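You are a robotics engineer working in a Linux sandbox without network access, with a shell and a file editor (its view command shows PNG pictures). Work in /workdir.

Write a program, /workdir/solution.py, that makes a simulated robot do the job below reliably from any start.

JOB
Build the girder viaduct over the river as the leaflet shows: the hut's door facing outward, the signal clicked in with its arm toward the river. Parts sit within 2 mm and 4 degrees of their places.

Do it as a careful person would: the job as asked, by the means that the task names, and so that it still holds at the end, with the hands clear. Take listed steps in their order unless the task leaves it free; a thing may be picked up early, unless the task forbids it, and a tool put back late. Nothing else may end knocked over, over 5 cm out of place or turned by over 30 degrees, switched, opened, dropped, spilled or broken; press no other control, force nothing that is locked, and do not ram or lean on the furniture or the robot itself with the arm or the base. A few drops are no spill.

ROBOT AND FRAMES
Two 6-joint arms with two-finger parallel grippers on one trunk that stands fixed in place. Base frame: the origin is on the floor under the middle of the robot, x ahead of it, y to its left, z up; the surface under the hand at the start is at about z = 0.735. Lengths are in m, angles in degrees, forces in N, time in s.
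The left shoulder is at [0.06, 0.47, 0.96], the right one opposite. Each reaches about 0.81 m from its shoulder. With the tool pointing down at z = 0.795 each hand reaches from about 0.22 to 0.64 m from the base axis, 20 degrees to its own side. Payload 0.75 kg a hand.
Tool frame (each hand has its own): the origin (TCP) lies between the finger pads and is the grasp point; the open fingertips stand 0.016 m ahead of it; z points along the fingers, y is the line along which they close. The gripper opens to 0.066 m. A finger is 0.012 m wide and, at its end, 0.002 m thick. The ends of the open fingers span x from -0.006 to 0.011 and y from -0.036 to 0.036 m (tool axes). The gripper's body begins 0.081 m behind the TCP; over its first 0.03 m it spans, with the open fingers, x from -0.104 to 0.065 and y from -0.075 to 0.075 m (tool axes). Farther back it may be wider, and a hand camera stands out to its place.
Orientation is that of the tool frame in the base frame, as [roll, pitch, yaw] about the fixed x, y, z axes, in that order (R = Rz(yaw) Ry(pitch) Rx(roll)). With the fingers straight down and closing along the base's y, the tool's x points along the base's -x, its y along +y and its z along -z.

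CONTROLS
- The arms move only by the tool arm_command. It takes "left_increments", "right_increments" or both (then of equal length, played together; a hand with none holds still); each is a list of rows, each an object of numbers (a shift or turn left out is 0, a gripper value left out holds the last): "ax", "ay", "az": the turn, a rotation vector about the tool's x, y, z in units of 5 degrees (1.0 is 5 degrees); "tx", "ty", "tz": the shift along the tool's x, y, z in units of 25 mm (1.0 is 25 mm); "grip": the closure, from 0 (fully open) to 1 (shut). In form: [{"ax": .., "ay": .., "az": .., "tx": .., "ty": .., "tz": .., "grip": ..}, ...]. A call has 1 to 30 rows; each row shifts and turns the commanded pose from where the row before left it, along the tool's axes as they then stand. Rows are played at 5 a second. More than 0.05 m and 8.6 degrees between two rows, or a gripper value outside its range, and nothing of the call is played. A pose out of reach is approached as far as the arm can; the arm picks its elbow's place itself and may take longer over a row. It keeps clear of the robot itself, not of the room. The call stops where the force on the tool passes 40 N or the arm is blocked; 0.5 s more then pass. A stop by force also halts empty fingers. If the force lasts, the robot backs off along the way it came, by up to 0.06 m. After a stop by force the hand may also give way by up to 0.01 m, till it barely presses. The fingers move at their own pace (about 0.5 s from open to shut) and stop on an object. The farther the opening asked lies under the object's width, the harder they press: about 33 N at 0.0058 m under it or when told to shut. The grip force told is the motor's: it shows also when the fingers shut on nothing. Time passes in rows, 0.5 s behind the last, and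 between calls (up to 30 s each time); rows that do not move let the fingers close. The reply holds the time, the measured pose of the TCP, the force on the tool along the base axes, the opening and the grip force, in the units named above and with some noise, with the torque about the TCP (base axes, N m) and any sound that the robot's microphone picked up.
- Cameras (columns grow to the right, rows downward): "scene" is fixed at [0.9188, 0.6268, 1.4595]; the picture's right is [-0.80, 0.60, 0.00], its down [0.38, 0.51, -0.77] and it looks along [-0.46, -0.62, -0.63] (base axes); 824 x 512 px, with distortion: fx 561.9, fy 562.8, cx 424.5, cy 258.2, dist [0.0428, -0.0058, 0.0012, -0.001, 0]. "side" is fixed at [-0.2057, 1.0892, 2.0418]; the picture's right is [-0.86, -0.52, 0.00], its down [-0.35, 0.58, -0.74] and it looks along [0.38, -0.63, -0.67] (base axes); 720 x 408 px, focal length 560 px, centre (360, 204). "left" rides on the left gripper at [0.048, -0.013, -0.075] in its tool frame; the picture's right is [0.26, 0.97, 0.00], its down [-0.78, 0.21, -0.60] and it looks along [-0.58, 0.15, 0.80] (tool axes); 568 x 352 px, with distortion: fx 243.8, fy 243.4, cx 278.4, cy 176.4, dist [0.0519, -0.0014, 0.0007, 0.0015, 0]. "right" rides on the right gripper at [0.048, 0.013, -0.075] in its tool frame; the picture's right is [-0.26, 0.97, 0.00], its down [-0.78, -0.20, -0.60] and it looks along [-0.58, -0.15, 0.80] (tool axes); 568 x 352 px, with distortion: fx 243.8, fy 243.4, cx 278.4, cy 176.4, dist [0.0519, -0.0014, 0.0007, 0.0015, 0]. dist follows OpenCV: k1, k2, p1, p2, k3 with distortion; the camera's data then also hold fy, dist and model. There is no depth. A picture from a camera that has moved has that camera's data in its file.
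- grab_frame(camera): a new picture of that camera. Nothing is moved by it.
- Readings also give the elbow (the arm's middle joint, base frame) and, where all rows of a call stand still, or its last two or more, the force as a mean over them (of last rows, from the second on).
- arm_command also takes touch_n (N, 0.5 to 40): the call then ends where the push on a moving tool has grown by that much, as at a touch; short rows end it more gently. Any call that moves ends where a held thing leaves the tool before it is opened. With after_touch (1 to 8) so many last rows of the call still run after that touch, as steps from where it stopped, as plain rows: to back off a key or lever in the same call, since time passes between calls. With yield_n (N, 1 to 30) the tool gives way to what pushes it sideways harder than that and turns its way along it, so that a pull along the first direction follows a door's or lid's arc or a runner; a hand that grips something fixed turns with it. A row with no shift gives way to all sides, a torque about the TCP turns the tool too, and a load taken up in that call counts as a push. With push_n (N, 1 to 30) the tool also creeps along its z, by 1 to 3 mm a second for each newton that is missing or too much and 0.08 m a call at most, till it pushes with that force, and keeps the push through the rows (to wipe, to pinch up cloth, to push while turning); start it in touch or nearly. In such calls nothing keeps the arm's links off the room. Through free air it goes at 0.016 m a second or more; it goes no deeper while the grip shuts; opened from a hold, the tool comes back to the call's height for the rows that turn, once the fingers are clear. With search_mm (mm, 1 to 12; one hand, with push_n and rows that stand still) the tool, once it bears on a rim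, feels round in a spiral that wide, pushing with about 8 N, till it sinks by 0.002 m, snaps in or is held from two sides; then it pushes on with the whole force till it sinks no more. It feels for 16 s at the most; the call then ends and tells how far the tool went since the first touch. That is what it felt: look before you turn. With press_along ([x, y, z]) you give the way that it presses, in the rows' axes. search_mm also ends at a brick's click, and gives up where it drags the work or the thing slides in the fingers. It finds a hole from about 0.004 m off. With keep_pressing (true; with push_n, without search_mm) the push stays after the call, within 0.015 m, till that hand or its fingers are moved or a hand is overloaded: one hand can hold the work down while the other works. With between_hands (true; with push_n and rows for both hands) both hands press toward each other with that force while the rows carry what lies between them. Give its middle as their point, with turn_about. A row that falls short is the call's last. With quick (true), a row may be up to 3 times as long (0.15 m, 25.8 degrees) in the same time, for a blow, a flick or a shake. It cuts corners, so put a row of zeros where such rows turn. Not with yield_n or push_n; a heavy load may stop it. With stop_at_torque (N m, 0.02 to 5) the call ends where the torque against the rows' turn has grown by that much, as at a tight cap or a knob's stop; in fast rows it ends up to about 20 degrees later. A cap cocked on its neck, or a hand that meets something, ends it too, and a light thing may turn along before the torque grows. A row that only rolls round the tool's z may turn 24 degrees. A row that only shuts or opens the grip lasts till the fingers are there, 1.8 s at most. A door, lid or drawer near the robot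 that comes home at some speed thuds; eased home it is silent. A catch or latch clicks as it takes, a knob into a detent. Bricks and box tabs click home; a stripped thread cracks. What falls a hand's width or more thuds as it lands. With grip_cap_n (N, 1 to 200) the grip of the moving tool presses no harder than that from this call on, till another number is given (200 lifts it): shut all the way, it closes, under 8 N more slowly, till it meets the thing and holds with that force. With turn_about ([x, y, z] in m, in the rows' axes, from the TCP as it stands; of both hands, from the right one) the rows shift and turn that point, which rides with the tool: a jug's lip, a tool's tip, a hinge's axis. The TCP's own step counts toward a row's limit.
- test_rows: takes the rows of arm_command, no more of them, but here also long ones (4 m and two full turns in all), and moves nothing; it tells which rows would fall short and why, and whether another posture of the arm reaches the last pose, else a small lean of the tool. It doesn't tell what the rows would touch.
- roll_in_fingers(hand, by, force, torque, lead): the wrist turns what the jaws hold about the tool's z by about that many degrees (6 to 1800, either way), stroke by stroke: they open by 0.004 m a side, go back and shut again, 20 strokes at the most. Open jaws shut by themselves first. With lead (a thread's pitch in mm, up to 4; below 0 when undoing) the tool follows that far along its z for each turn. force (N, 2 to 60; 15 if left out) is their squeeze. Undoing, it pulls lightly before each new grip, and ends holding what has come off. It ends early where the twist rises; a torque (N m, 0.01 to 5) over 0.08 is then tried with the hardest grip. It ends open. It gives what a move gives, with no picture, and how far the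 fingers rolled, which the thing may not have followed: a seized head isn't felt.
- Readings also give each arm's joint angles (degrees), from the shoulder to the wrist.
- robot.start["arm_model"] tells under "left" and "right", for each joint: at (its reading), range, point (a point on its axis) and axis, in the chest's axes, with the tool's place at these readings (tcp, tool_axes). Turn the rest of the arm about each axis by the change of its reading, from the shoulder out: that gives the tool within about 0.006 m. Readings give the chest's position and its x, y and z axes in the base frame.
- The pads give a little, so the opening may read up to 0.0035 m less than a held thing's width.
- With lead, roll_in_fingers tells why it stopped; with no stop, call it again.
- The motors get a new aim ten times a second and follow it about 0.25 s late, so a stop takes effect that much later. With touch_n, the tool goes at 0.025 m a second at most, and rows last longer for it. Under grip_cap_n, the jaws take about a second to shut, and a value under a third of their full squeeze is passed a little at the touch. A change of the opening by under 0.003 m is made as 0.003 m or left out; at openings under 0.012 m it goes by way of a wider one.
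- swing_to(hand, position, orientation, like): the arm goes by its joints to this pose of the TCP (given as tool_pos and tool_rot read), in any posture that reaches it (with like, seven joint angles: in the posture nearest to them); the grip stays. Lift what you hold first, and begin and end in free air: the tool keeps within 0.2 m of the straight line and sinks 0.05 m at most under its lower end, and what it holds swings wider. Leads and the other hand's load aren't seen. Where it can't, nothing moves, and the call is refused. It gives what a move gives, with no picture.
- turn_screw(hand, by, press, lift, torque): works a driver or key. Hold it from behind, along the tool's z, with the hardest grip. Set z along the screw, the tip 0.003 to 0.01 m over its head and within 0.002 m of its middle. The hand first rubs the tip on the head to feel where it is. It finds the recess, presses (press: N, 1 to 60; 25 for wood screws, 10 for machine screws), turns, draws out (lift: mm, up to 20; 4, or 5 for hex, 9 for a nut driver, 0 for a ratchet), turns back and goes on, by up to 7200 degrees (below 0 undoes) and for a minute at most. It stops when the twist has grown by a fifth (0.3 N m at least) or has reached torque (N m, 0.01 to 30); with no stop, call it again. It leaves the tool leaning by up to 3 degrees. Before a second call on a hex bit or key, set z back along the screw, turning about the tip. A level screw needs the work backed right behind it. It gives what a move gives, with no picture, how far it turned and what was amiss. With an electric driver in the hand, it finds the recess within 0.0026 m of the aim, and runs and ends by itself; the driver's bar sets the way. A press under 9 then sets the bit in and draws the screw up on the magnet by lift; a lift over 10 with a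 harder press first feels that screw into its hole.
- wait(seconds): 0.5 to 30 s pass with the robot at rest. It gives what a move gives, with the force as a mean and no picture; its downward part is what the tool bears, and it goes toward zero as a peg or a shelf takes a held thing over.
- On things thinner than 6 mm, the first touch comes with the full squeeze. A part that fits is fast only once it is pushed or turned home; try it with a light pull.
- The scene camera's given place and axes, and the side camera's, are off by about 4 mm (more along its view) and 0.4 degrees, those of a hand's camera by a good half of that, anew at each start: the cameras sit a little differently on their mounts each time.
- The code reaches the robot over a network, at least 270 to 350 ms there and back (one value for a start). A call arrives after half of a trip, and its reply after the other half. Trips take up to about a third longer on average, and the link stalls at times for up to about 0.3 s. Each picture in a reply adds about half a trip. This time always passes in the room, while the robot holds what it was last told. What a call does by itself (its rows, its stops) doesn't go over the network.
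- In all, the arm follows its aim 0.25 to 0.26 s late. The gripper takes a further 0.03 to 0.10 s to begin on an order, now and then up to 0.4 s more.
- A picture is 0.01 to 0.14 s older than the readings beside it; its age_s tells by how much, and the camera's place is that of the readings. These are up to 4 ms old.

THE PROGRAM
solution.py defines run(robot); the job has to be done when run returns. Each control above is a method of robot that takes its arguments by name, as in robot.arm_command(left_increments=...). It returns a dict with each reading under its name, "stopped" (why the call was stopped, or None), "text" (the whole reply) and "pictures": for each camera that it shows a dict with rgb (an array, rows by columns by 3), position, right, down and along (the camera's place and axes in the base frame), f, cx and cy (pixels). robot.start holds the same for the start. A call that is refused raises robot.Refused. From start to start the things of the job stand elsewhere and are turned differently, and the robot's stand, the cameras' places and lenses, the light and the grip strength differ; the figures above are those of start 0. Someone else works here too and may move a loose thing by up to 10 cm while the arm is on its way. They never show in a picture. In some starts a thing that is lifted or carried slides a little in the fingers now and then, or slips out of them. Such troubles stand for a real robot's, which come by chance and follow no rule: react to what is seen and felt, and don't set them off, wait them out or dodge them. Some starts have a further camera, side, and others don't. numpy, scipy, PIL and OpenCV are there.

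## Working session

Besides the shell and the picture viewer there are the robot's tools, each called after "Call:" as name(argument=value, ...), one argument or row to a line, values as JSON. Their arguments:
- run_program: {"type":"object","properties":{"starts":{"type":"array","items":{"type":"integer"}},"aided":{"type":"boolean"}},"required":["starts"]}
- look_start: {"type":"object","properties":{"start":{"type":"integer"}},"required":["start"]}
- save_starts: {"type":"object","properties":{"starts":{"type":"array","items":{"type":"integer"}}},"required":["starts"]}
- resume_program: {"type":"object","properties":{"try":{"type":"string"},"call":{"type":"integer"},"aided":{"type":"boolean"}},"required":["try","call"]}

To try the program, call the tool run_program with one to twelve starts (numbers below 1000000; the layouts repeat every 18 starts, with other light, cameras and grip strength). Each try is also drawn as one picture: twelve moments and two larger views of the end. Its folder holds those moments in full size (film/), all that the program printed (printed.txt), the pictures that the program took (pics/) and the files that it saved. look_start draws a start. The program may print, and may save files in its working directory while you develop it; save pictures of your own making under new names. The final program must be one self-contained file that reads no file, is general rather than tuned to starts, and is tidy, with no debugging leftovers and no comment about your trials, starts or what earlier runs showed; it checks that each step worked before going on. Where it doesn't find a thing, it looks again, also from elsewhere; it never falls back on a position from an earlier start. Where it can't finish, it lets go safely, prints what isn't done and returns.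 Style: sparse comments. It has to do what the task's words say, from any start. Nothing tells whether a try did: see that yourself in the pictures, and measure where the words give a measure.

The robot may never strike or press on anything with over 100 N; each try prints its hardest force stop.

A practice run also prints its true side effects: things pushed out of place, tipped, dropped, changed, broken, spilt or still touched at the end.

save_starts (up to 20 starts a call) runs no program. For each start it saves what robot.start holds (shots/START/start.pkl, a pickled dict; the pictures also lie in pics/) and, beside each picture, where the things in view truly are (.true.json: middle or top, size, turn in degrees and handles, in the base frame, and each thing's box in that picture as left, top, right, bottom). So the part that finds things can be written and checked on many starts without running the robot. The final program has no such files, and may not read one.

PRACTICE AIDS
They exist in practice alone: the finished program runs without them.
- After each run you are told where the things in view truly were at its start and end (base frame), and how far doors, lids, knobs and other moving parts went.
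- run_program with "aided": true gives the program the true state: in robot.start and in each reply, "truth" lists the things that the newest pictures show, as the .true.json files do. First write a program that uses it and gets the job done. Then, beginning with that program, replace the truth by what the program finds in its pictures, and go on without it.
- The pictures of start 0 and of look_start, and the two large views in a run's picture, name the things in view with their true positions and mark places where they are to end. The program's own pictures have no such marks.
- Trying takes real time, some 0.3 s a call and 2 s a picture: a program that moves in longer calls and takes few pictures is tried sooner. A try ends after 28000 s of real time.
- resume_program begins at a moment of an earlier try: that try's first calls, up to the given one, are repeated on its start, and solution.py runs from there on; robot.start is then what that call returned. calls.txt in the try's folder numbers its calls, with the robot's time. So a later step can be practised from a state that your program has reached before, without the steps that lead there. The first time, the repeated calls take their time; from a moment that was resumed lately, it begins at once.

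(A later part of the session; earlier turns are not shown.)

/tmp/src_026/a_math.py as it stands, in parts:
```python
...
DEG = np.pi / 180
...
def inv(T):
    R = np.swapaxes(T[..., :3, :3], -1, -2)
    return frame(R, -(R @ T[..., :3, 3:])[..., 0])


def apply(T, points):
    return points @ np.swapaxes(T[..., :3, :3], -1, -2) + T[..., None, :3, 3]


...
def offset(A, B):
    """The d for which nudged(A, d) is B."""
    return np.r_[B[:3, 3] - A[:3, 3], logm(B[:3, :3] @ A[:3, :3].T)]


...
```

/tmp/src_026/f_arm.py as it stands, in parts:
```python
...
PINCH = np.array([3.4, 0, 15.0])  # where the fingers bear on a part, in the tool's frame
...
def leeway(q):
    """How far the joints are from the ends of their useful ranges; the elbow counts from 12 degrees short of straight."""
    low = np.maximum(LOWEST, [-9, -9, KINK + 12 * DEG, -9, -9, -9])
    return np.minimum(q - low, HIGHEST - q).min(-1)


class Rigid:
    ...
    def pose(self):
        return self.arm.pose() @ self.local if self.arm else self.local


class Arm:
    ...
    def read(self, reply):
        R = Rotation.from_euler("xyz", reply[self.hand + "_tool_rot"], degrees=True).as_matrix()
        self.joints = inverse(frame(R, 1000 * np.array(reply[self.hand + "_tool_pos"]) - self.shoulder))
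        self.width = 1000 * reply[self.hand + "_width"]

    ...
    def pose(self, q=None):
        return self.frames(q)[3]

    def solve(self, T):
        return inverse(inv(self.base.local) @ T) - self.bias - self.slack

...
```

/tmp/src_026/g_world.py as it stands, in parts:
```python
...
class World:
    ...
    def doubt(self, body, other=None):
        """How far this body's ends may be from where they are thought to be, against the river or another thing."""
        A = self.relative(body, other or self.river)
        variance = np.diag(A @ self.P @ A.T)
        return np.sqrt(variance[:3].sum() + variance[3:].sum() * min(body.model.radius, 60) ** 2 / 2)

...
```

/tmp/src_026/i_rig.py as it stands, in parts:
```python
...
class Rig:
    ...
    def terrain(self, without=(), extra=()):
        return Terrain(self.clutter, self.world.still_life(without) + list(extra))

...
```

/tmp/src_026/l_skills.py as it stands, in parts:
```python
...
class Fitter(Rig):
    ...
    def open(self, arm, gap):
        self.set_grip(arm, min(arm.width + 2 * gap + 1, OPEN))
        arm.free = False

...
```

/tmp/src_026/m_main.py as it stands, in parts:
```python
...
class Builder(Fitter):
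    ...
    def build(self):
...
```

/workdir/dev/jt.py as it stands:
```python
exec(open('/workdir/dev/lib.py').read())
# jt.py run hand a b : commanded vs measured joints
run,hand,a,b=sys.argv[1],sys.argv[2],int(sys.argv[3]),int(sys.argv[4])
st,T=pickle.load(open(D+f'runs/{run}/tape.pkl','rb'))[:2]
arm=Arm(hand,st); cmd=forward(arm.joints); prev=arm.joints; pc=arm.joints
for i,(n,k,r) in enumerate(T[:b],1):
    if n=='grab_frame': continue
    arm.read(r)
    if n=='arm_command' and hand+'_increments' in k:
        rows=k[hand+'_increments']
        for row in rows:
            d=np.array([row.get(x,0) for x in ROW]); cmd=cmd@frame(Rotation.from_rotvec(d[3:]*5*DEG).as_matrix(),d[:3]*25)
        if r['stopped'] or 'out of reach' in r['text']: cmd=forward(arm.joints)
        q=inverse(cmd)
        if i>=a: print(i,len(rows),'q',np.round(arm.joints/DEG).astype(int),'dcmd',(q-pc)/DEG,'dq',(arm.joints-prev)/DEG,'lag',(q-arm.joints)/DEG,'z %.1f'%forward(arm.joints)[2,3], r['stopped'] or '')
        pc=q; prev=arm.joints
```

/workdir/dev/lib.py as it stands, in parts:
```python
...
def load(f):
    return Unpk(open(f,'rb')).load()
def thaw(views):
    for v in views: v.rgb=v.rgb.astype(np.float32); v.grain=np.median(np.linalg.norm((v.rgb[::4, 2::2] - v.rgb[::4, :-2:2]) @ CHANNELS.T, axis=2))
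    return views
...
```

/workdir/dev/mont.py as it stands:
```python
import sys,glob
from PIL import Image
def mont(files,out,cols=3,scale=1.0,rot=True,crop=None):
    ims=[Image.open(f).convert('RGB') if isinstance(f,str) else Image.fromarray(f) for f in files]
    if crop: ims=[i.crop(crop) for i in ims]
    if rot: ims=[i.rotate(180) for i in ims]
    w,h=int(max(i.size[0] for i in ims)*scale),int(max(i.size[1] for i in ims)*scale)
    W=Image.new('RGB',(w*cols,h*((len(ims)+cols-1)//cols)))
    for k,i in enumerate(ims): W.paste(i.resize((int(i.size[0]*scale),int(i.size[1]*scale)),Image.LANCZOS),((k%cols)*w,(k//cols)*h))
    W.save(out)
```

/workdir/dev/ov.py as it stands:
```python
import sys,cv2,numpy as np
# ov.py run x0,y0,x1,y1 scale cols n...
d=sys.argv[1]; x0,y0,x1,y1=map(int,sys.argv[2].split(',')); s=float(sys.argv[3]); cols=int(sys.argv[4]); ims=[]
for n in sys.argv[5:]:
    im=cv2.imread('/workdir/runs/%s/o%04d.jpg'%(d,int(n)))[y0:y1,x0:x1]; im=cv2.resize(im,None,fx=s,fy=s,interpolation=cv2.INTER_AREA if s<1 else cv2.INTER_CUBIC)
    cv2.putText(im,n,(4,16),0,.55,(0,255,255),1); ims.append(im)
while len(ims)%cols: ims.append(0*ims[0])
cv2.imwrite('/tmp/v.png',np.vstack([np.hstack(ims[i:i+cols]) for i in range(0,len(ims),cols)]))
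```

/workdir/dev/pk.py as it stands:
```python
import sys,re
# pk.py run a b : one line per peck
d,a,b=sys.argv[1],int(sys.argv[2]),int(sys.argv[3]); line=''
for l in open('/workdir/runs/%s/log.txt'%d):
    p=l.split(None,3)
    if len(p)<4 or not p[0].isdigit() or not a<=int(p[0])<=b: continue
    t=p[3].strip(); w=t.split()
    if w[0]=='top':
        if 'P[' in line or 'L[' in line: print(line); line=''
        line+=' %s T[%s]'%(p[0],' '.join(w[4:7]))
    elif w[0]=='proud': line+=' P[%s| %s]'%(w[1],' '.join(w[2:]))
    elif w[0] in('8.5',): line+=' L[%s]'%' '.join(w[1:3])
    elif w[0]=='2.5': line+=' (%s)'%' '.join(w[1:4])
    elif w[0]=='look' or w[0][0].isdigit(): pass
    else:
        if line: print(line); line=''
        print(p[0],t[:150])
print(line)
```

```bash
cd /workdir; tail -12 runs/026_start38/log.txt | cut -c1-200; tail -5 runs/026_start38/printed.txt; tail -3 runs/026_start38/calls.txt; grep -h "end, MB" runs/026_start*/log.txt | cut -c1-150; dmesg 2>/dev/null | tail -5
```

```text
 547  1219 1388 look left 0.81 long deck 0.83 moved -0.8 0.2 0.1 -0.1 -0.3 0.0 
 547  1219 1388    verified long deck 1
 547  1219 1388    misfit 0.2 0.8 0.1 -0.3 0.1 0.0
 547  1219 1388 dumped s11
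 547  1219 1401 PLAN [11] short deck  r w44 c[22, 0, 6] > l w44 c[-11, 0, 6] > lean 0 tilt 30 lee 23 elb 66 gap 7 cost 12.5
 553  1245 1418 look right 0.71 short deck 0.15 moved 0.0 -0.0 -0.0 -0.0 0.0 -0.0 [('short deck', 0.15)]
 553  1245 1419 TROUBLE the short deck is not where it was
 557  1253 1425 look right 0.79 
 562  1272 1437 look right 0.77 
 566  1285 1446 look right 0.76 
 570  1301 1457 look right 0.81 
 572  1303 1460 look scene 0.78 
Trying again: the short deck is not where it was
570 1301.4 s grab_frame
571 1303.1 s wait
572 1303.5 s grab_frame
2120  3998 4618 end, MB 502 cpu 536.48 {'arm_command': 2631, 'wait': 739, 'grab_frame': 422}
 727  1652 2264 end, MB 518 cpu 166.57 {'arm_command': 1145, 'wait': 170, 'grab_frame': 115}
 709  1511 2023 end, MB 493 cpu 149.77 {'arm_command': 1099, 'wait': 183, 'grab_frame': 116}
 710  1605 1914 end, MB 517 cpu 154.59 {'arm_command': 1161, 'wait': 180, 'grab_frame': 119}
1090  2276 2711 end, MB 532 cpu 223.38 {'arm_command': 1670, 'wait': 274, 'grab_frame': 173}
 815  1856 2083 end, MB 598 cpu 194.34 {'arm_command': 1329, 'wait': 225, 'grab_frame': 143}
 797  1765 2071 end, MB 474 cpu 165.85 {'arm_command': 1283, 'wait': 205, 'grab_frame': 132}
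 688  1543 2122 end, MB 487 cpu 177.1 {'arm_command': 1095, 'wait': 181, 'grab_frame': 125}
 582  1334 1921 end, MB 482 cpu 207.76 {'arm_command': 966, 'wait': 148, 'grab_frame': 87}
```

```bash
cd /workdir && grep -n "PLAN\|TROUBLE\|STOP\|IN \|rethought\|verified\|suspect" runs/026_start48/log.txt | cut -d: -f2- | awk '$1>=440' | cut -c1-260 | head -40; grep "PLAN \[1[12]\|TROUBLE\|search" runs/026_start47/log.txt | cut -c1-200 | head -20
```

```text
 455   983 1468 IN short girder after 3 trim [-0.6  0.   0. ]
 461  1001 1481    verified short girder 1
 461  1001 1481 suspect long girder 5 0
 467  1017 1497    verified long girder 2
 467  1017 1497 PLAN [8] short girder  r w8 c[0, 0, 11] > lean 8 tilt 41 lee 9 elb 44 gap 7 cost 7.7
 481  1050 1524 PLAN [8] short girder  r w7 c[1, 0, 10] > lean 8 tilt 41 lee 9 elb 45 gap 4 cost 9.1
 509  1099 1582 IN short girder after 2 trim [-0.1 -0.1  0. ]
 513  1105 1589    verified short girder 1
 513  1105 1589 suspect signal None 3
 521  1131 1610 PLAN [9] short girder  l w8 c[11, 0, 11] > lean 4 tilt 40 lee 11 elb 48 gap 7 cost 5.1
 535  1165 1636 PLAN [9] short girder  l w7 c[11, 0, 11] > lean 4 tilt 40 lee 10 elb 47 gap 7 cost 4.7
 562  1221 1705 TROUBLE the short girder has turned in the fingers
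 562  1221 1721 PLAN [9] short girder  l w7 c[12, 0, 10] > lean 12 tilt 29 lee 11 elb 44 gap 7 cost 22.2
 564  1236 1733 STOP left stopped in row 6 (left hand): the force on the tool passed its limit at 40 N (the readings are from after the stop); the commanded pose is now the measured one stopped in row 6 (left hand): the force on the tool passed its limit at 40
 564  1236 1733 TROUBLE the left arm stopped: stopped in row 6 (left hand): the force on the tool passed its limit at 40 N (the readings are from after the stop); the commanded pose is now the measured one
 564  1236 1745 PLAN [9] short girder  l w7 c[12, 0, 10] > r w8 c[-22, 0, 11] > l w8 c[22, 0, 11] > lean 8 tilt 31 lee 13 elb 49 gap 7 cost 28.3
 565  1243 1752 STOP left out of reach stops so far: 1, the hardest at 40 N
 565  1243 1752 TROUBLE the left arm stopped: out of reach
 565  1243 1758 PLAN [9] short girder aside l w7 c[12, 0, 10] > r w8 c[-11, 0, 11] > lean 0 tilt 40 lee 24 elb 92 gap 7 cost 12.1
 566  1248 1762 STOP left out of reach stops so far: 1, the hardest at 40 N
 566  1248 1762 TROUBLE the left arm stopped: out of reach
 566  1248 1765 PLAN [9] short girder aside l w7 c[12, 0, 10] > r w20 c[-22, 0, 10] > lean 0 tilt 10 lee 22 elb 76 gap 7 cost 13.2
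 567  1253 1770 STOP left out of reach stops so far: 1, the hardest at 40 N
 567  1253 1770 TROUBLE the left arm stopped: out of reach
 567  1253 1776 PLAN [9] short girder aside l w7 c[12, 0, 10] > r w20 c[-22, 0, 10] > lean 0 tilt 10 lee 20 elb 73 gap 7 cost 13.6
 568  1258 1780 STOP left out of reach stops so far: 1, the hardest at 40 N
 568  1258 1780 TROUBLE the left arm stopped: out of reach
 568  1258 1784 PLAN [9] short girder aside l w7 c[12, 0, 10] > r w20 c[-22, 0, 10] > lean 0 tilt 10 lee 21 elb 74 gap 7 cost 13.2
 569  1264 1789 STOP left out of reach stops so far: 1, the hardest at 40 N
 569  1264 1789 TROUBLE the left arm stopped: out of reach
 569  1264 1793 PLAN [9] short girder aside l w7 c[12, 0, 10] > r w20 c[-22, 0, 10] > lean 0 tilt 10 lee 26 elb 84 gap 7 cost 13.6
 570  1270 1798 STOP left out of reach stops so far: 1, the hardest at 40 N
 570  1270 1798 TROUBLE the left arm stopped: out of reach
 570  1270 1802 PLAN [9] short girder aside l w7 c[12, 0, 10] > r w20 c[-33, 0, 10] > lean 0 tilt 10 lee 17 elb 66 gap 7 cost 14.9
 571  1275 1806 STOP left out of reach stops so far: 1, the hardest at 40 N
 571  1275 1806 TROUBLE the left arm stopped: out of reach
 571  1275 1811 PLAN [9] short girder aside l w7 c[12, 0, 10] > r w20 c[-22, 0, 10] > lean 0 tilt 30 lee 12 elb 61 gap 7 cost 13.9
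 572  1280 1816 STOP left out of reach stops so far: 1, the hardest at 40 N
 572  1280 1816 TROUBLE the left arm stopped: out of reach
 572  1280 1821 PLAN [9] short girder aside l w7 c[12, 0, 10] > r w20 c[-22, 0, 10] > lean 0 tilt 30 lee 24 elb 88 gap 7 cost 13.7
  55   158  555 search None 0.7 missing ['hut', 'signal'] [('signal', 0.62)]
  55   158  565 search None 0.62 missing [] []
 610  1337 1921 PLAN [11] short deck  r w44 c[22, 0, 5] > l w44 c[0, 0, 6] > lean 0 tilt 60 lee 15 elb 65 gap 7 cost 13.9
 616  1361 1939 TROUBLE the short deck is not where it was
 634  1416 1983 search [ 452.6 -122.3  744. ] 0.7 missing [] []
 634  1416 1987 PLAN [11] short deck  r w44 c[11, 0, 5] > l w44 c[-11, 0, 6] > lean 0 tilt 50 lee 18 elb 65 gap 7 cost 13.5
 645  1443 2015 PLAN [11] short deck  r w43 c[11, 0, 4] > l w44 c[-11, 0, 6] > lean 0 tilt 50 lee 18 elb 65 gap 7 cost 13.0
 666  1498 2071 PLAN [11] short deck  l w43 c[-10, 0, 3] > lean 0 tilt 50 lee 18 elb 64 gap 7 cost 1.1
 687  1530 2109 PLAN [12] short deck aside  cost inf
 687  1530 2109 TROUBLE there is no way to move the short deck
 687  1530 2110 PLAN [12] short deck aside  cost inf
 687  1530 2110 TROUBLE there is no way to move the short deck
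 687  1530 2110 PLAN [12] short deck aside  cost inf
 687  1530 2110 TROUBLE there is no way to move the short deck
 687  1530 2111 PLAN [12] short deck aside  cost inf
 687  1530 2111 TROUBLE there is no way to move the short deck
 687  1530 2112 PLAN [12] short deck aside  cost inf
 687  1530 2112 TROUBLE there is no way to move the short deck
 687  1530 2112 PLAN [12] short deck aside  cost inf
 687  1530 2112 TROUBLE there is no way to move the short deck
```

```bash
cd /workdir && cat > dev/replay.py <<'E'
# replay.py RUN CHECKPOINT : the builder from a checkpoint on, fed with the tape (valid while it decides the same)
exec(open('/workdir/dev/lib.py').read())
import faulthandler,traceback; faulthandler.enable()
class End(BaseException): pass
class Tape:
    class Refused(Exception): pass
    def __init__(s,run,n,upto=10**9):
        s.f=open(D+f'runs/{run}/tape.bin','rb'); s.n=n; s.upto=upto
        for _ in range(n): pickle.load(s.f)
    def __getattr__(s,name):
        def call(**k):
            if s.n>=s.upto: raise End('upto')
            try: n,kk,r,_=pickle.load(s.f)
            except EOFError: raise End('tape over')
            s.n+=1
            if n!=name or (n=='arm_command' and list(k)!=list(kk)): raise End('diverged at %d: %s vs %s'%(s.n,name,n))
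            return r
        return call
def DESC(p):
    out = ['%s w%.0f c%s' % (a.hand[0], p.widths[k], np.round(apply(p.poses[k], PINCH[None])[0]).astype(int).tolist()) for a, k, _ in p.legs]
    if p.legs:
        a, k, _ = p.legs[-1]; T = p.end @ p.poses[k]
        out.append('lean %.0f tilt %.0f lee %.0f elb %.0f gap %.0f' % (np.linalg.norm(offset(p.end, p.goal)[3:]) / DEG, np.arccos(-T[2, 2]) / DEG, leeway(a.solve(T)) / DEG, a.solve(T)[2] / DEG, p.gap))
    return ' > '.join(out) + ' cost %.1f' % p.cost
def resume(run,cp,upto=10**9,quiet=False):
    global LOG
    n=[int(l.split()[0]) for l in open(D+f'runs/{run}/log.txt') if l.strip().endswith('dumped '+cp)][-1]
    rig=load(D+f'runs/{run}/{cp}.pkl'); rig.robot=Tape(run,n,upto); thaw(rig.lenses.values())
    LOG=(lambda *a:None) if quiet else lambda *a:print(rig.robot.n,*[round(float(x),2) if isinstance(x,(float,np.floating)) else x for x in a])
    try: rig.build()
    except End as e: print('END',e)
    return rig
if __name__=='__main__':
    rig=resume(sys.argv[1],sys.argv[2],int(sys.argv[3]) if len(sys.argv)>3 else 10**9)
    print('MB',__import__("resource").getrusage(0).ru_maxrss//1024)
E
time python dev/replay.py 026_start38 s11 2>&1 | cut -c1-200 | tail -20
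```

```text
547 PLAN [11] short deck  r w44 c[22, 0, 6] > l w44 c[-11, 0, 6] > lean 0 tilt 30 lee 23 elb 66 gap 7 cost 12.5
553 look right 0.71 short deck 0.15 moved 0.0 -0.0 -0.0 -0.0 0.0 -0.0 [('short deck', 0.15)]
Trying again: the short deck is not where it was
553 TROUBLE the short deck is not where it was
557 look right 0.79 
562 look right 0.77 
566 look right 0.76 
570 look right 0.81 
572 look scene 0.78 
572 search [ 399.24 -222.73  744.  ] 0.7 missing [] []
572 PLAN [11] short deck  r w44 c[22, 0, 5] > l w44 c[0, 0, 6] > lean 0 tilt 50 lee 22 elb 72 gap 7 cost 13.1
END tape over
MB 377
real	0m26.137s
user	0m21.679s
sys	0m0.915s
```

```bash
cd /workdir && python dev/jt.py 026_start48 left 536 564 | cut -c1-230
```

```text
536 17 q [-36  55  45 -31  58  69] dcmd [ 11.06  14.08 -45.    21.38  21.39 -26.36] dq [ 10.96  12.52 -43.97  21.48  21.51 -26.36] lag [ 0.2   0.28 -0.59  0.43 -0.06 -0.33] z -82.7 
539 11 q [-36  57  41 -32  59  69] dcmd [ 0.05  2.18 -2.27 -1.01  0.16  0.82] dq [ 0.28  2.63 -3.32 -0.93  0.51  0.45] lag [-0.03 -0.16  0.46  0.35 -0.41  0.04] z -90.2 
540 2 q [-36  57  41 -32  58  70] dcmd [ 0.    0.03  1.04 -0.36 -0.9   0.67] dq [-0.    0.01  0.2  -0.26 -0.49  0.67] lag [-0.02 -0.14  1.3   0.25 -0.82  0.04] z -90.7 
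541 3 q [-36  57  43 -33  57  71] dcmd [ 0.    0.07  1.7  -0.63 -1.49  1.14] dq [ 0.02  0.05  1.59 -1.06 -1.4   1.29] lag [-0.05 -0.12  1.4   0.68 -0.91 -0.11] z -98.6 
542 2 q [-36  57  44 -34  56  72] dcmd [ 0.    0.02  1.01 -0.39 -0.87  0.69] dq [ 0.1  -0.08  1.3  -0.53 -1.1   0.77] lag [-0.15 -0.02  1.11  0.83 -0.67 -0.2 ] z -104.3 
543 3 q [-36  57  46 -35  54  72] dcmd [-0.05  0.04  1.35 -0.54 -1.19  0.9 ] dq [-0.01 -0.03  1.87 -0.53 -1.74  0.44] lag [-0.18  0.05  0.59  0.82 -0.12  0.26] z -113.7 
546 20 q [-38  63  27 -24  68  61] dcmd [ -1.4    3.92 -18.39  10.31  13.76 -11.31] dq [ -1.42   5.87 -19.07  11.01  14.58 -11.47] lag [-0.16 -1.91  1.27  0.12 -0.94  0.42] z -89.0 
549 17 q [-39  66  16 -17  76  55] dcmd [ -1.43   4.7  -11.35   6.48   8.41  -6.13] dq [ -1.32   3.12 -10.74   6.35   8.11  -6.08] lag [-0.27 -0.33  0.66  0.25 -0.64  0.36] z -72.8 
550 13 q [-39  68  16 -17  77  55] dcmd [-0.09  3.25 -4.    0.19  1.93 -0.53] dq [-0.18  1.35 -0.34  0.07  0.06  0.29] lag [-0.18  1.56 -3.    0.38  1.23 -0.46] z -86.5 
551 2 q [-39  68  16 -17  76  55] dcmd [ 0.01  0.73 -0.38 -0.02 -0.33  0.11] dq [-0.01  0.41  0.17 -0.15 -0.55  0.09] lag [-0.17  1.89 -3.54  0.5   1.45 -0.44] z -91.5 
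552 1 q [-39  69  15 -17  76  55] dcmd [ 0.   -1.43  3.41 -0.14 -1.89  0.59] dq [ 0.01  1.08 -1.48 -0.06  0.32 -0.1 ] lag [-0.18 -0.62  1.34  0.43 -0.77  0.25] z -95.0 
553 1 q [-39  69  15 -17  76  55] dcmd [ 0.    0.05  0.46 -0.04 -0.49  0.16] dq [-0.01 -0.03  0.48  0.03 -0.32  0.03] lag [-0.16 -0.54  1.32  0.36 -0.94  0.38] z -97.3 
554 3 q [-39  70  14 -17  76  55] dcmd [-0.08 -0.86  3.31 -0.18 -2.37  0.67] dq [-0.01  1.17 -1.28  0.07  0.21 -0.13] lag [-0.23 -2.57  5.91  0.11 -3.52  1.18] z -103.1 
557 4 q [-39  67  24 -18  69  57] dcmd [-0.16 -2.21  6.71 -0.42 -4.35  1.26] dq [-0.06 -3.64 10.32 -0.6  -6.85  2.47] lag [-0.33 -1.14  2.31  0.28 -1.01 -0.02] z -118.4 
558 2 q [-39  65  28 -18  67  58] dcmd [-0.2  -1.82  3.56 -0.15 -1.72  0.36] dq [-0.15 -1.89  3.7  -0.07 -1.89  0.32] lag [-0.38 -1.06  2.16  0.21 -0.85  0.02] z -118.0 
559 1 q [-39  64  30 -18  66  58] dcmd [-0.12 -0.51  1.51 -0.09 -0.99  0.2 ] dq [-0.03 -0.87  1.78 -0.12 -1.24  0.25] lag [-0.47 -0.71  1.89  0.23 -0.6  -0.03] z -117.9 
560 9 q [-39  65  23 -17  73  55] dcmd [  0.21   2.32 -10.36   1.63   8.01  -3.28] dq [-0.07  0.76 -6.85  1.25  6.64 -2.91] lag [-0.19  0.85 -1.61  0.61  0.77 -0.4 ] z -91.4 
562 11 q [-39  66  14 -16  82  52] dcmd [-0.04  0.4  -9.92  0.67  9.86 -3.47] dq [-0.07  1.44 -8.52  0.92  9.22 -3.4 ] lag [-0.17 -0.19 -3.02  0.35  1.42 -0.46] z -65.1 
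564 6 q [-41  63  19 -12  75  54] dcmd [-1.54 -3.17  7.84  3.35 -8.63  3.14] dq [-1.71 -3.36  4.82  3.71 -7.21  2.67] lag [-0.  0.  0.  0.  0. -0.] z -51.4 stopped in row 6 (left hand): the force on the tool passed its limit at 40
```

```bash
cd /workdir && python - <<'E'
exec(open('/workdir/dev/lib.py').read())
ims=[]
for r in ('026_start47','024_start29'):
    rig=load(D+f'runs/{r}/s12.pkl'); t=rig.terrain().bare
    ims.append(np.uint8(np.clip((t-725)*2.5,0,255))[::-1,::-1][150:560,150:1100])
    for b in rig.world.parts:
        if b.step is None: print(r,b.kind,None if b.local is None else (b.pose[:3,3].round(),b.pose[2,:3].round(2)))
cv2.imwrite('/tmp/v.png',np.vstack(ims))
E
```

```text
026_start47 short deck (array([ 530., -208.,  734.]), array([ 0.05, -0.05,  1.  ]))
026_start47 hut (array([525., 555., 749.]), array([ 1.  , -0.01,  0.05]))
026_start47 signal (array([544., 392., 744.]), array([0., 0., 1.]))
024_start29 short deck (array([ 540., -204.,  744.]), array([ 0.01, -0.  ,  1.  ]))
024_start29 hut (array([526., 561., 749.]), array([ 1.  , -0.01,  0.05]))
024_start29 signal (array([546., 398., 744.]), array([-0., -0.,  1.]))
```

View /tmp/v.png

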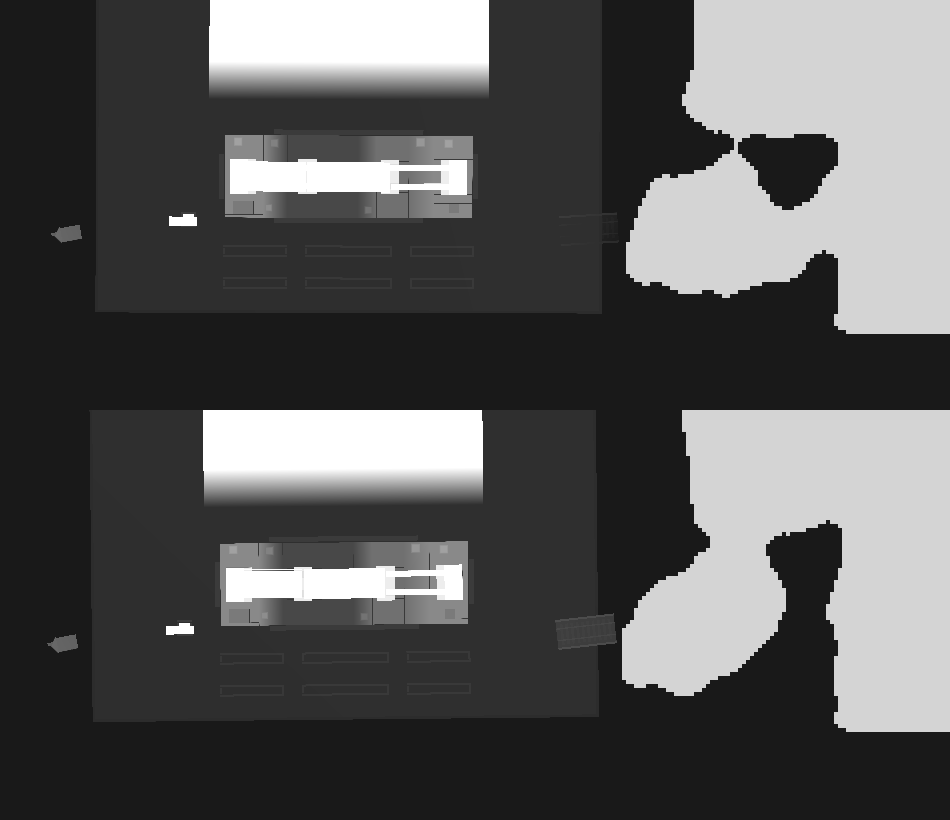

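```bash
cd /workdir && grep "rethought.*None" runs/026_start47/log.txt | cut -c1-120 | head -20; python - <<'E'
exec(open('/workdir/dev/lib.py').read())
for k in range(13):
    rig=load(D+f'runs/026_start47/s{k}.pkl'); R=inv(rig.world.river.pose)
    print(k,[((R@b.pose)[:3,3].round(1).tolist(),b.pose[2,:2].round(2).tolist(),round(float(rig.world.doubt(b)),1)) for b in rig.world.parts if b.kind=='short deck'])
E
for s in 36 41 42 43; do echo == $s; grep "TROUBLE\|STOP\|HEARD" runs/026_start$s/log.txt | cut -c1-130; done
```

```text
 537  1201 1733    rethought short girder None 0.38 0.67 -2.3 -0.3 -0.1 0.5 -7.4 1.6
 584  1285 1846    rethought short deck None 0.15 0.67 0.5 3.6 -8.2 0.3 -2.3 0.9
0 [([274.9, -155.3, 0.1], [-0.0, 0.0], 1.9), ([362.0, -76.1, 0.1], [0.0, 0.0], 1.9)]
1 [([274.9, -155.3, 0.1], [-0.0, 0.0], 1.9), ([362.0, -76.1, 0.1], [0.0, 0.0], 1.9)]
2 [([274.9, -155.3, 0.1], [-0.0, 0.0], 1.9), ([362.0, -76.1, 0.1], [0.0, 0.0], 1.9)]
3 [([274.4, -154.8, 0.1], [0.01, -0.01], 1.0), ([362.0, -76.1, -0.3], [0.01, 0.01], 0.8)]
4 [([274.9, -154.7, 0.1], [0.02, -0.02], 0.5), ([361.7, -76.0, -0.3], [0.01, 0.01], 0.6)]
5 [([274.9, -154.7, -0.0], [0.02, -0.01], 0.4), ([362.2, -76.0, -0.6], [0.01, 0.01], 0.5)]
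6 [([275.0, -154.6, -0.0], [0.02, -0.01], 0.4), ([362.3, -75.6, -0.6], [0.01, 0.01], 0.5)]
7 [([275.0, -154.6, -0.1], [0.02, -0.01], 0.4), ([362.3, -75.5, -0.6], [0.01, 0.01], 0.5)]
8 [([275.0, -154.6, -0.1], [0.02, -0.01], 0.4), ([362.3, -75.5, -0.6], [0.01, 0.01], 0.5)]
9 [([274.8, -154.4, 0.2], [0.01, 0.0], 0.2), ([362.1, -75.6, -0.4], [0.01, 0.01], 0.4)]
10 [([274.9, -154.4, 0.0], [0.01, 0.0], 0.2), ([361.8, -75.5, -0.3], [0.01, 0.01], 0.3)]
11 [([275.0, -154.4, -0.0], [0.01, 0.0], 0.2), ([354.6, -77.6, -8.8], [0.05, -0.07], 2.2)]
12 [([-106.6, -0.2, 90.0], [-0.0, -0.0], 0.3), ([360.2, -77.1, -10.3], [0.05, -0.05], 0.3)]
== 36
 614  1351 1653 TROUBLE the long deck is not where it was
1011  2026 2426 TROUBLE the short deck does not go in
1289  2435 2887 TROUBLE the short deck does not go in
1597  2946 3481 TROUBLE the short deck does not go in
2093  3912 4556 HEARD snap
== 41
  64   229  395 STOP left stopped in row 8 (left hand): the force on the tool passed its limit at 45 N (the readings are from afte
  66   234  402 TROUBLE the left arm stopped: stopped in row 8 (left hand): the force on the tool passed its limit at 45 N (the re
 683  1512 1838 HEARD snap
== 42
 662  1336 1743 TROUBLE the long deck does not go in
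 824  1626 2118 TROUBLE the long deck does not go in
1067  2207 2666 HEARD snap
== 43
 132   379  401 STOP right stopped in row 7 (right hand): the held thing left the tool; the commanded pose is now the measured one
 132   379  401 TROUBLE the abutment slipped out of the right hand
 222   602  649 STOP right stopped in row 5 (right hand): the held thing left the tool; the commanded pose is now the measured one
 222   602  649 TROUBLE the abutment slipped out of the right hand
 789  1771 2016 HEARD snap
```

```bash
cd /workdir && python dev/pk.py 026_start42 500 900 | cut -c1-215
```

```text
500 verified short girder 1
500 misfit 0.3 0.3 -0.0 -0.1 0.3 -0.1
500 dumped s10
500 PLAN [10] long deck  l w44 c[0, 0, 6] > lean 0 tilt 10 lee 21 elb 55 gap 7 cost 0.1
510 shut 43.0 44 [1.1 0.4 0.6] 36.0
513 PLAN [10] long deck  l w43 c[1, 0, 8] > lean 3 tilt 2 lee 17 elb 46 gap 7 cost 3.7
 518 T[-0.3 0.5 0.1] L[0.2 -0.7] (2.3 -0.3 6.2)
 526 T[-0.6 1.1 -1.0] 527 T[0.2 0.4 0.2] L[-1.0 -0.9] (0.5 -0.6 6.9)
 540 T[-0.1 0.1 0.2] L[-0.6 -1.5] (0.5 -1.8 6.7)
 550 T[-0.3 -0.1 -0.1] L[-0.2 -1.0] (0.5 -0.6 6.5)
 560 T[-0.1 -0.2 -0.2] L[-0.6 -1.3] (1.3 -1.8 6.3)
 570 T[-0.1 0.1 -0.2] L[-1.1 -0.8] (0.8 -1.1 6.3)
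 580 T[-0.2 -0.5 0.3] 581 T[-0.1 -0.3 0.1] L[-0.4 1.3] (1.1 0.5 6.7)
 591 T[0.1 -0.1 0.1] L[-0.3 1.6] (0.3 0.9 6.4)
 601 T[0.1 -0.1 -0.3] 602 T[0.4 0.3 0.1] L[-0.8 0.3] (1.5 -0.8 6.6)
 612 T[0.0 0.1 0.2] L[-1.8 1.2] (-0.6 0.1 6.5)
 622 T[0.3 0.2 0.3] L[0.0 1.1] (0.6 1.0 6.7)
 632 T[0.3 0.4 0.1] L[-0.6 1.3] (-0.9 -0.1 6.4)
 642 T[0.1 0.3 0.4] 643 T[-0.2 -0.6 -0.5] 644 T[-0.0 0.2 0.2] L[-1.5 1.6] (0.6 0.0 6.7)
 654 T[0.2 0.1 0.4] 655 T[0.1 0.4 -0.4] 656 T[-0.2 -0.3 0.3] L[-1.5 1.3] (-0.7 0.9 6.6)
662 TROUBLE the long deck does not go in
662 suspect long girder 5 0
670 verified long girder 2
670 suspect long girder 4 0
678 verified long girder 2
678 PLAN [10] long deck  l w43 c[2, 0, 7] > lean 0 tilt 1 lee 15 elb 42 gap 7 cost 17.6
 684 T[0.0 0.0 0.2] L[-0.1 -1.0] (0.7 -0.6 5.9)
 692 T[-0.3 -0.2 0.1] L[-0.1 -0.8] (0.5 -0.4 5.8)
 705 T[-0.3 0.1 -0.2] L[-0.7 -0.6] (-0.1 -0.5 5.8)
 715 T[-0.5 -0.7 -0.2] L[0.1 -0.9] (1.6 -1.2 5.8)
 725 T[-0.3 -0.6 -0.3] L[0.1 -0.0] (1.4 -0.3 6.2)
 735 T[-0.1 -0.2 -0.0] L[-2.1 -0.2] (1.9 0.3 5.8)
 745 T[-0.1 -0.3 -0.1] L[-1.1 0.3] (1.0 0.0 5.9)
 755 T[-0.3 -0.4 -0.1] L[-0.4 -0.1] (0.6 -0.5 6.2)
 765 T[-0.2 -0.2 -0.2] L[-1.0 0.1] (-0.1 -0.3 6.0)
 775 T[-0.5 -0.8 0.3] L[-1.0 -0.4] (0.0 -0.6 5.7)
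 785 T[-0.2 -0.4 0.2] L[-0.5 -0.4] (0.6 -0.4 5.7)
 795 T[-0.2 -0.1 0.4] 796 T[-0.3 -0.5 -0.1] L[-2.4 0.5] (0.4 0.5 5.8)
 806 T[-0.1 -0.3 -0.5] 807 T[0.0 -0.1 0.4] 808 T[0.1 0.2 0.2] L[-1.6 -0.2] (1.7 1.8 5.6)
 818 T[0.1 0.3 -0.1] L[-2.0 0.7] (-1.5 0.6 5.8)
824 TROUBLE the long deck does not go in
824 suspect long girder 5 0
831 verified long girder 2
831 suspect long girder 4 0
841 verified long girder 2
841 PLAN [10] long deck  l w43 c[2, 0, 7] > r w44 c[-36, 0, 6] > l w44 c[0, 0, 6] > lean 0 tilt 10 lee 20 elb 52 gap 7 cost 23.4
859 shut 42.9 44.0 [ 0.1 -0.8  0.2] 49.0
865 PLAN [10] long deck  r w43 c[-31, 0, 7] > l w44 c[0, 0, 6] > lean 0 tilt 10 lee 20 elb 52 gap 7 cost 11.2
879 shut 42.8 44.0 [-0.4 -0.4  0.7] 36.0
885 PLAN [10] long deck  l w43 c[-1, 0, 5] > lean 0 tilt 10 lee 20 elb 53 gap 7 cost 0.0
 890 T[0.2 -0.2 0.2] L[0.6 0.9] (-0.3 -1.1 2.4) P[2.09| -0.4 -0.8 1.9 0.1 -0.4 -0.0]
897 IN long deck after 1 trim [-0.2  0.1  0. ]
```

```bash
cd /workdir && awk '$1>=500 && $1<=552' runs/026_start42/log.txt | grep "look\|rethought" | cut -c1-150; awk '$1>=841 && $1<=890' runs/026_start42/log.txt | grep "look\|rethought" | cut -c1-150; python dev/ov.py 026_start42 0,0,1136,704 0.6 2 505 513 538 540
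```

```text
 500  1067 1423 look right 0.79 short girder 0.76 moved -0.3 0.3 -0.0 -0.3 -0.1 -0.1 
 505  1084 1436 look left 0.77 long deck 0.65 moved -5.1 4.5 -0.6 -0.3 3.3 1.0 
 513  1098 1449 look left 0.77 long deck 0.82 moved 0.9 -0.1 3.4 0.9 9.6 -1.2 
 517  1113 1467 look left 0.79 long deck 0.81 moved -0.0 0.0 0.0 -0.0 0.1 -0.1 
 526  1127 1485 look left 0.79 long deck 0.82 moved -0.3 0.1 -0.5 -1.0 0.1 0.9 
 538  1153 1513 look left 0.79 long deck 0.82 moved -0.0 0.0 -0.0 -0.2 -0.0 0.1 
 540  1155 1517 look right 0.7 long deck 0.68 moved 0.0 0.0 0.0 0.0 -0.0 -0.0 
 548  1168 1534 look left 0.79 long deck 0.82 moved -0.0 0.0 -0.0 -0.0 0.0 0.1 
 550  1170 1537 look right 0.71 long deck 0.68 moved -0.0 0.0 0.1 0.0 -0.0 -0.0 
 841  1695 2192 look right 0.72 long girder 0.61 moved 0.1 -0.1 0.0 0.2 -0.0 0.1 
 849  1736 2228 look left 0.78 long deck 0.81 moved 0.1 -0.1 -0.0 0.3 -0.1 0.1 
 853  1748 2238 look right 0.75 long deck 0.69 moved -3.1 -0.1 0.3 0.2 -0.9 0.9 [('long girder', 0.38)]
 865  1774 2260 look right 0.74 long deck 0.69 moved 1.1 0.8 -5.2 -1.1 -1.2 -0.7 [('signal', 0.07)]
 869  1788 2273 look right 0.75 long deck 0.76 moved 0.0 -0.0 -0.1 0.1 -0.1 -0.0 
 874  1806 2288 look left 0.78 long deck 0.83 moved -0.4 -0.0 0.3 0.0 0.1 -0.1 
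 885  1832 2308 look left 0.77 long deck 0.8 moved -0.0 -0.0 0.1 0.3 0.2 0.0 
 889  1843 2318 look left 0.77 long deck 0.82 moved 0.0 -0.0 0.0 -0.0 -0.0 0.0 
```

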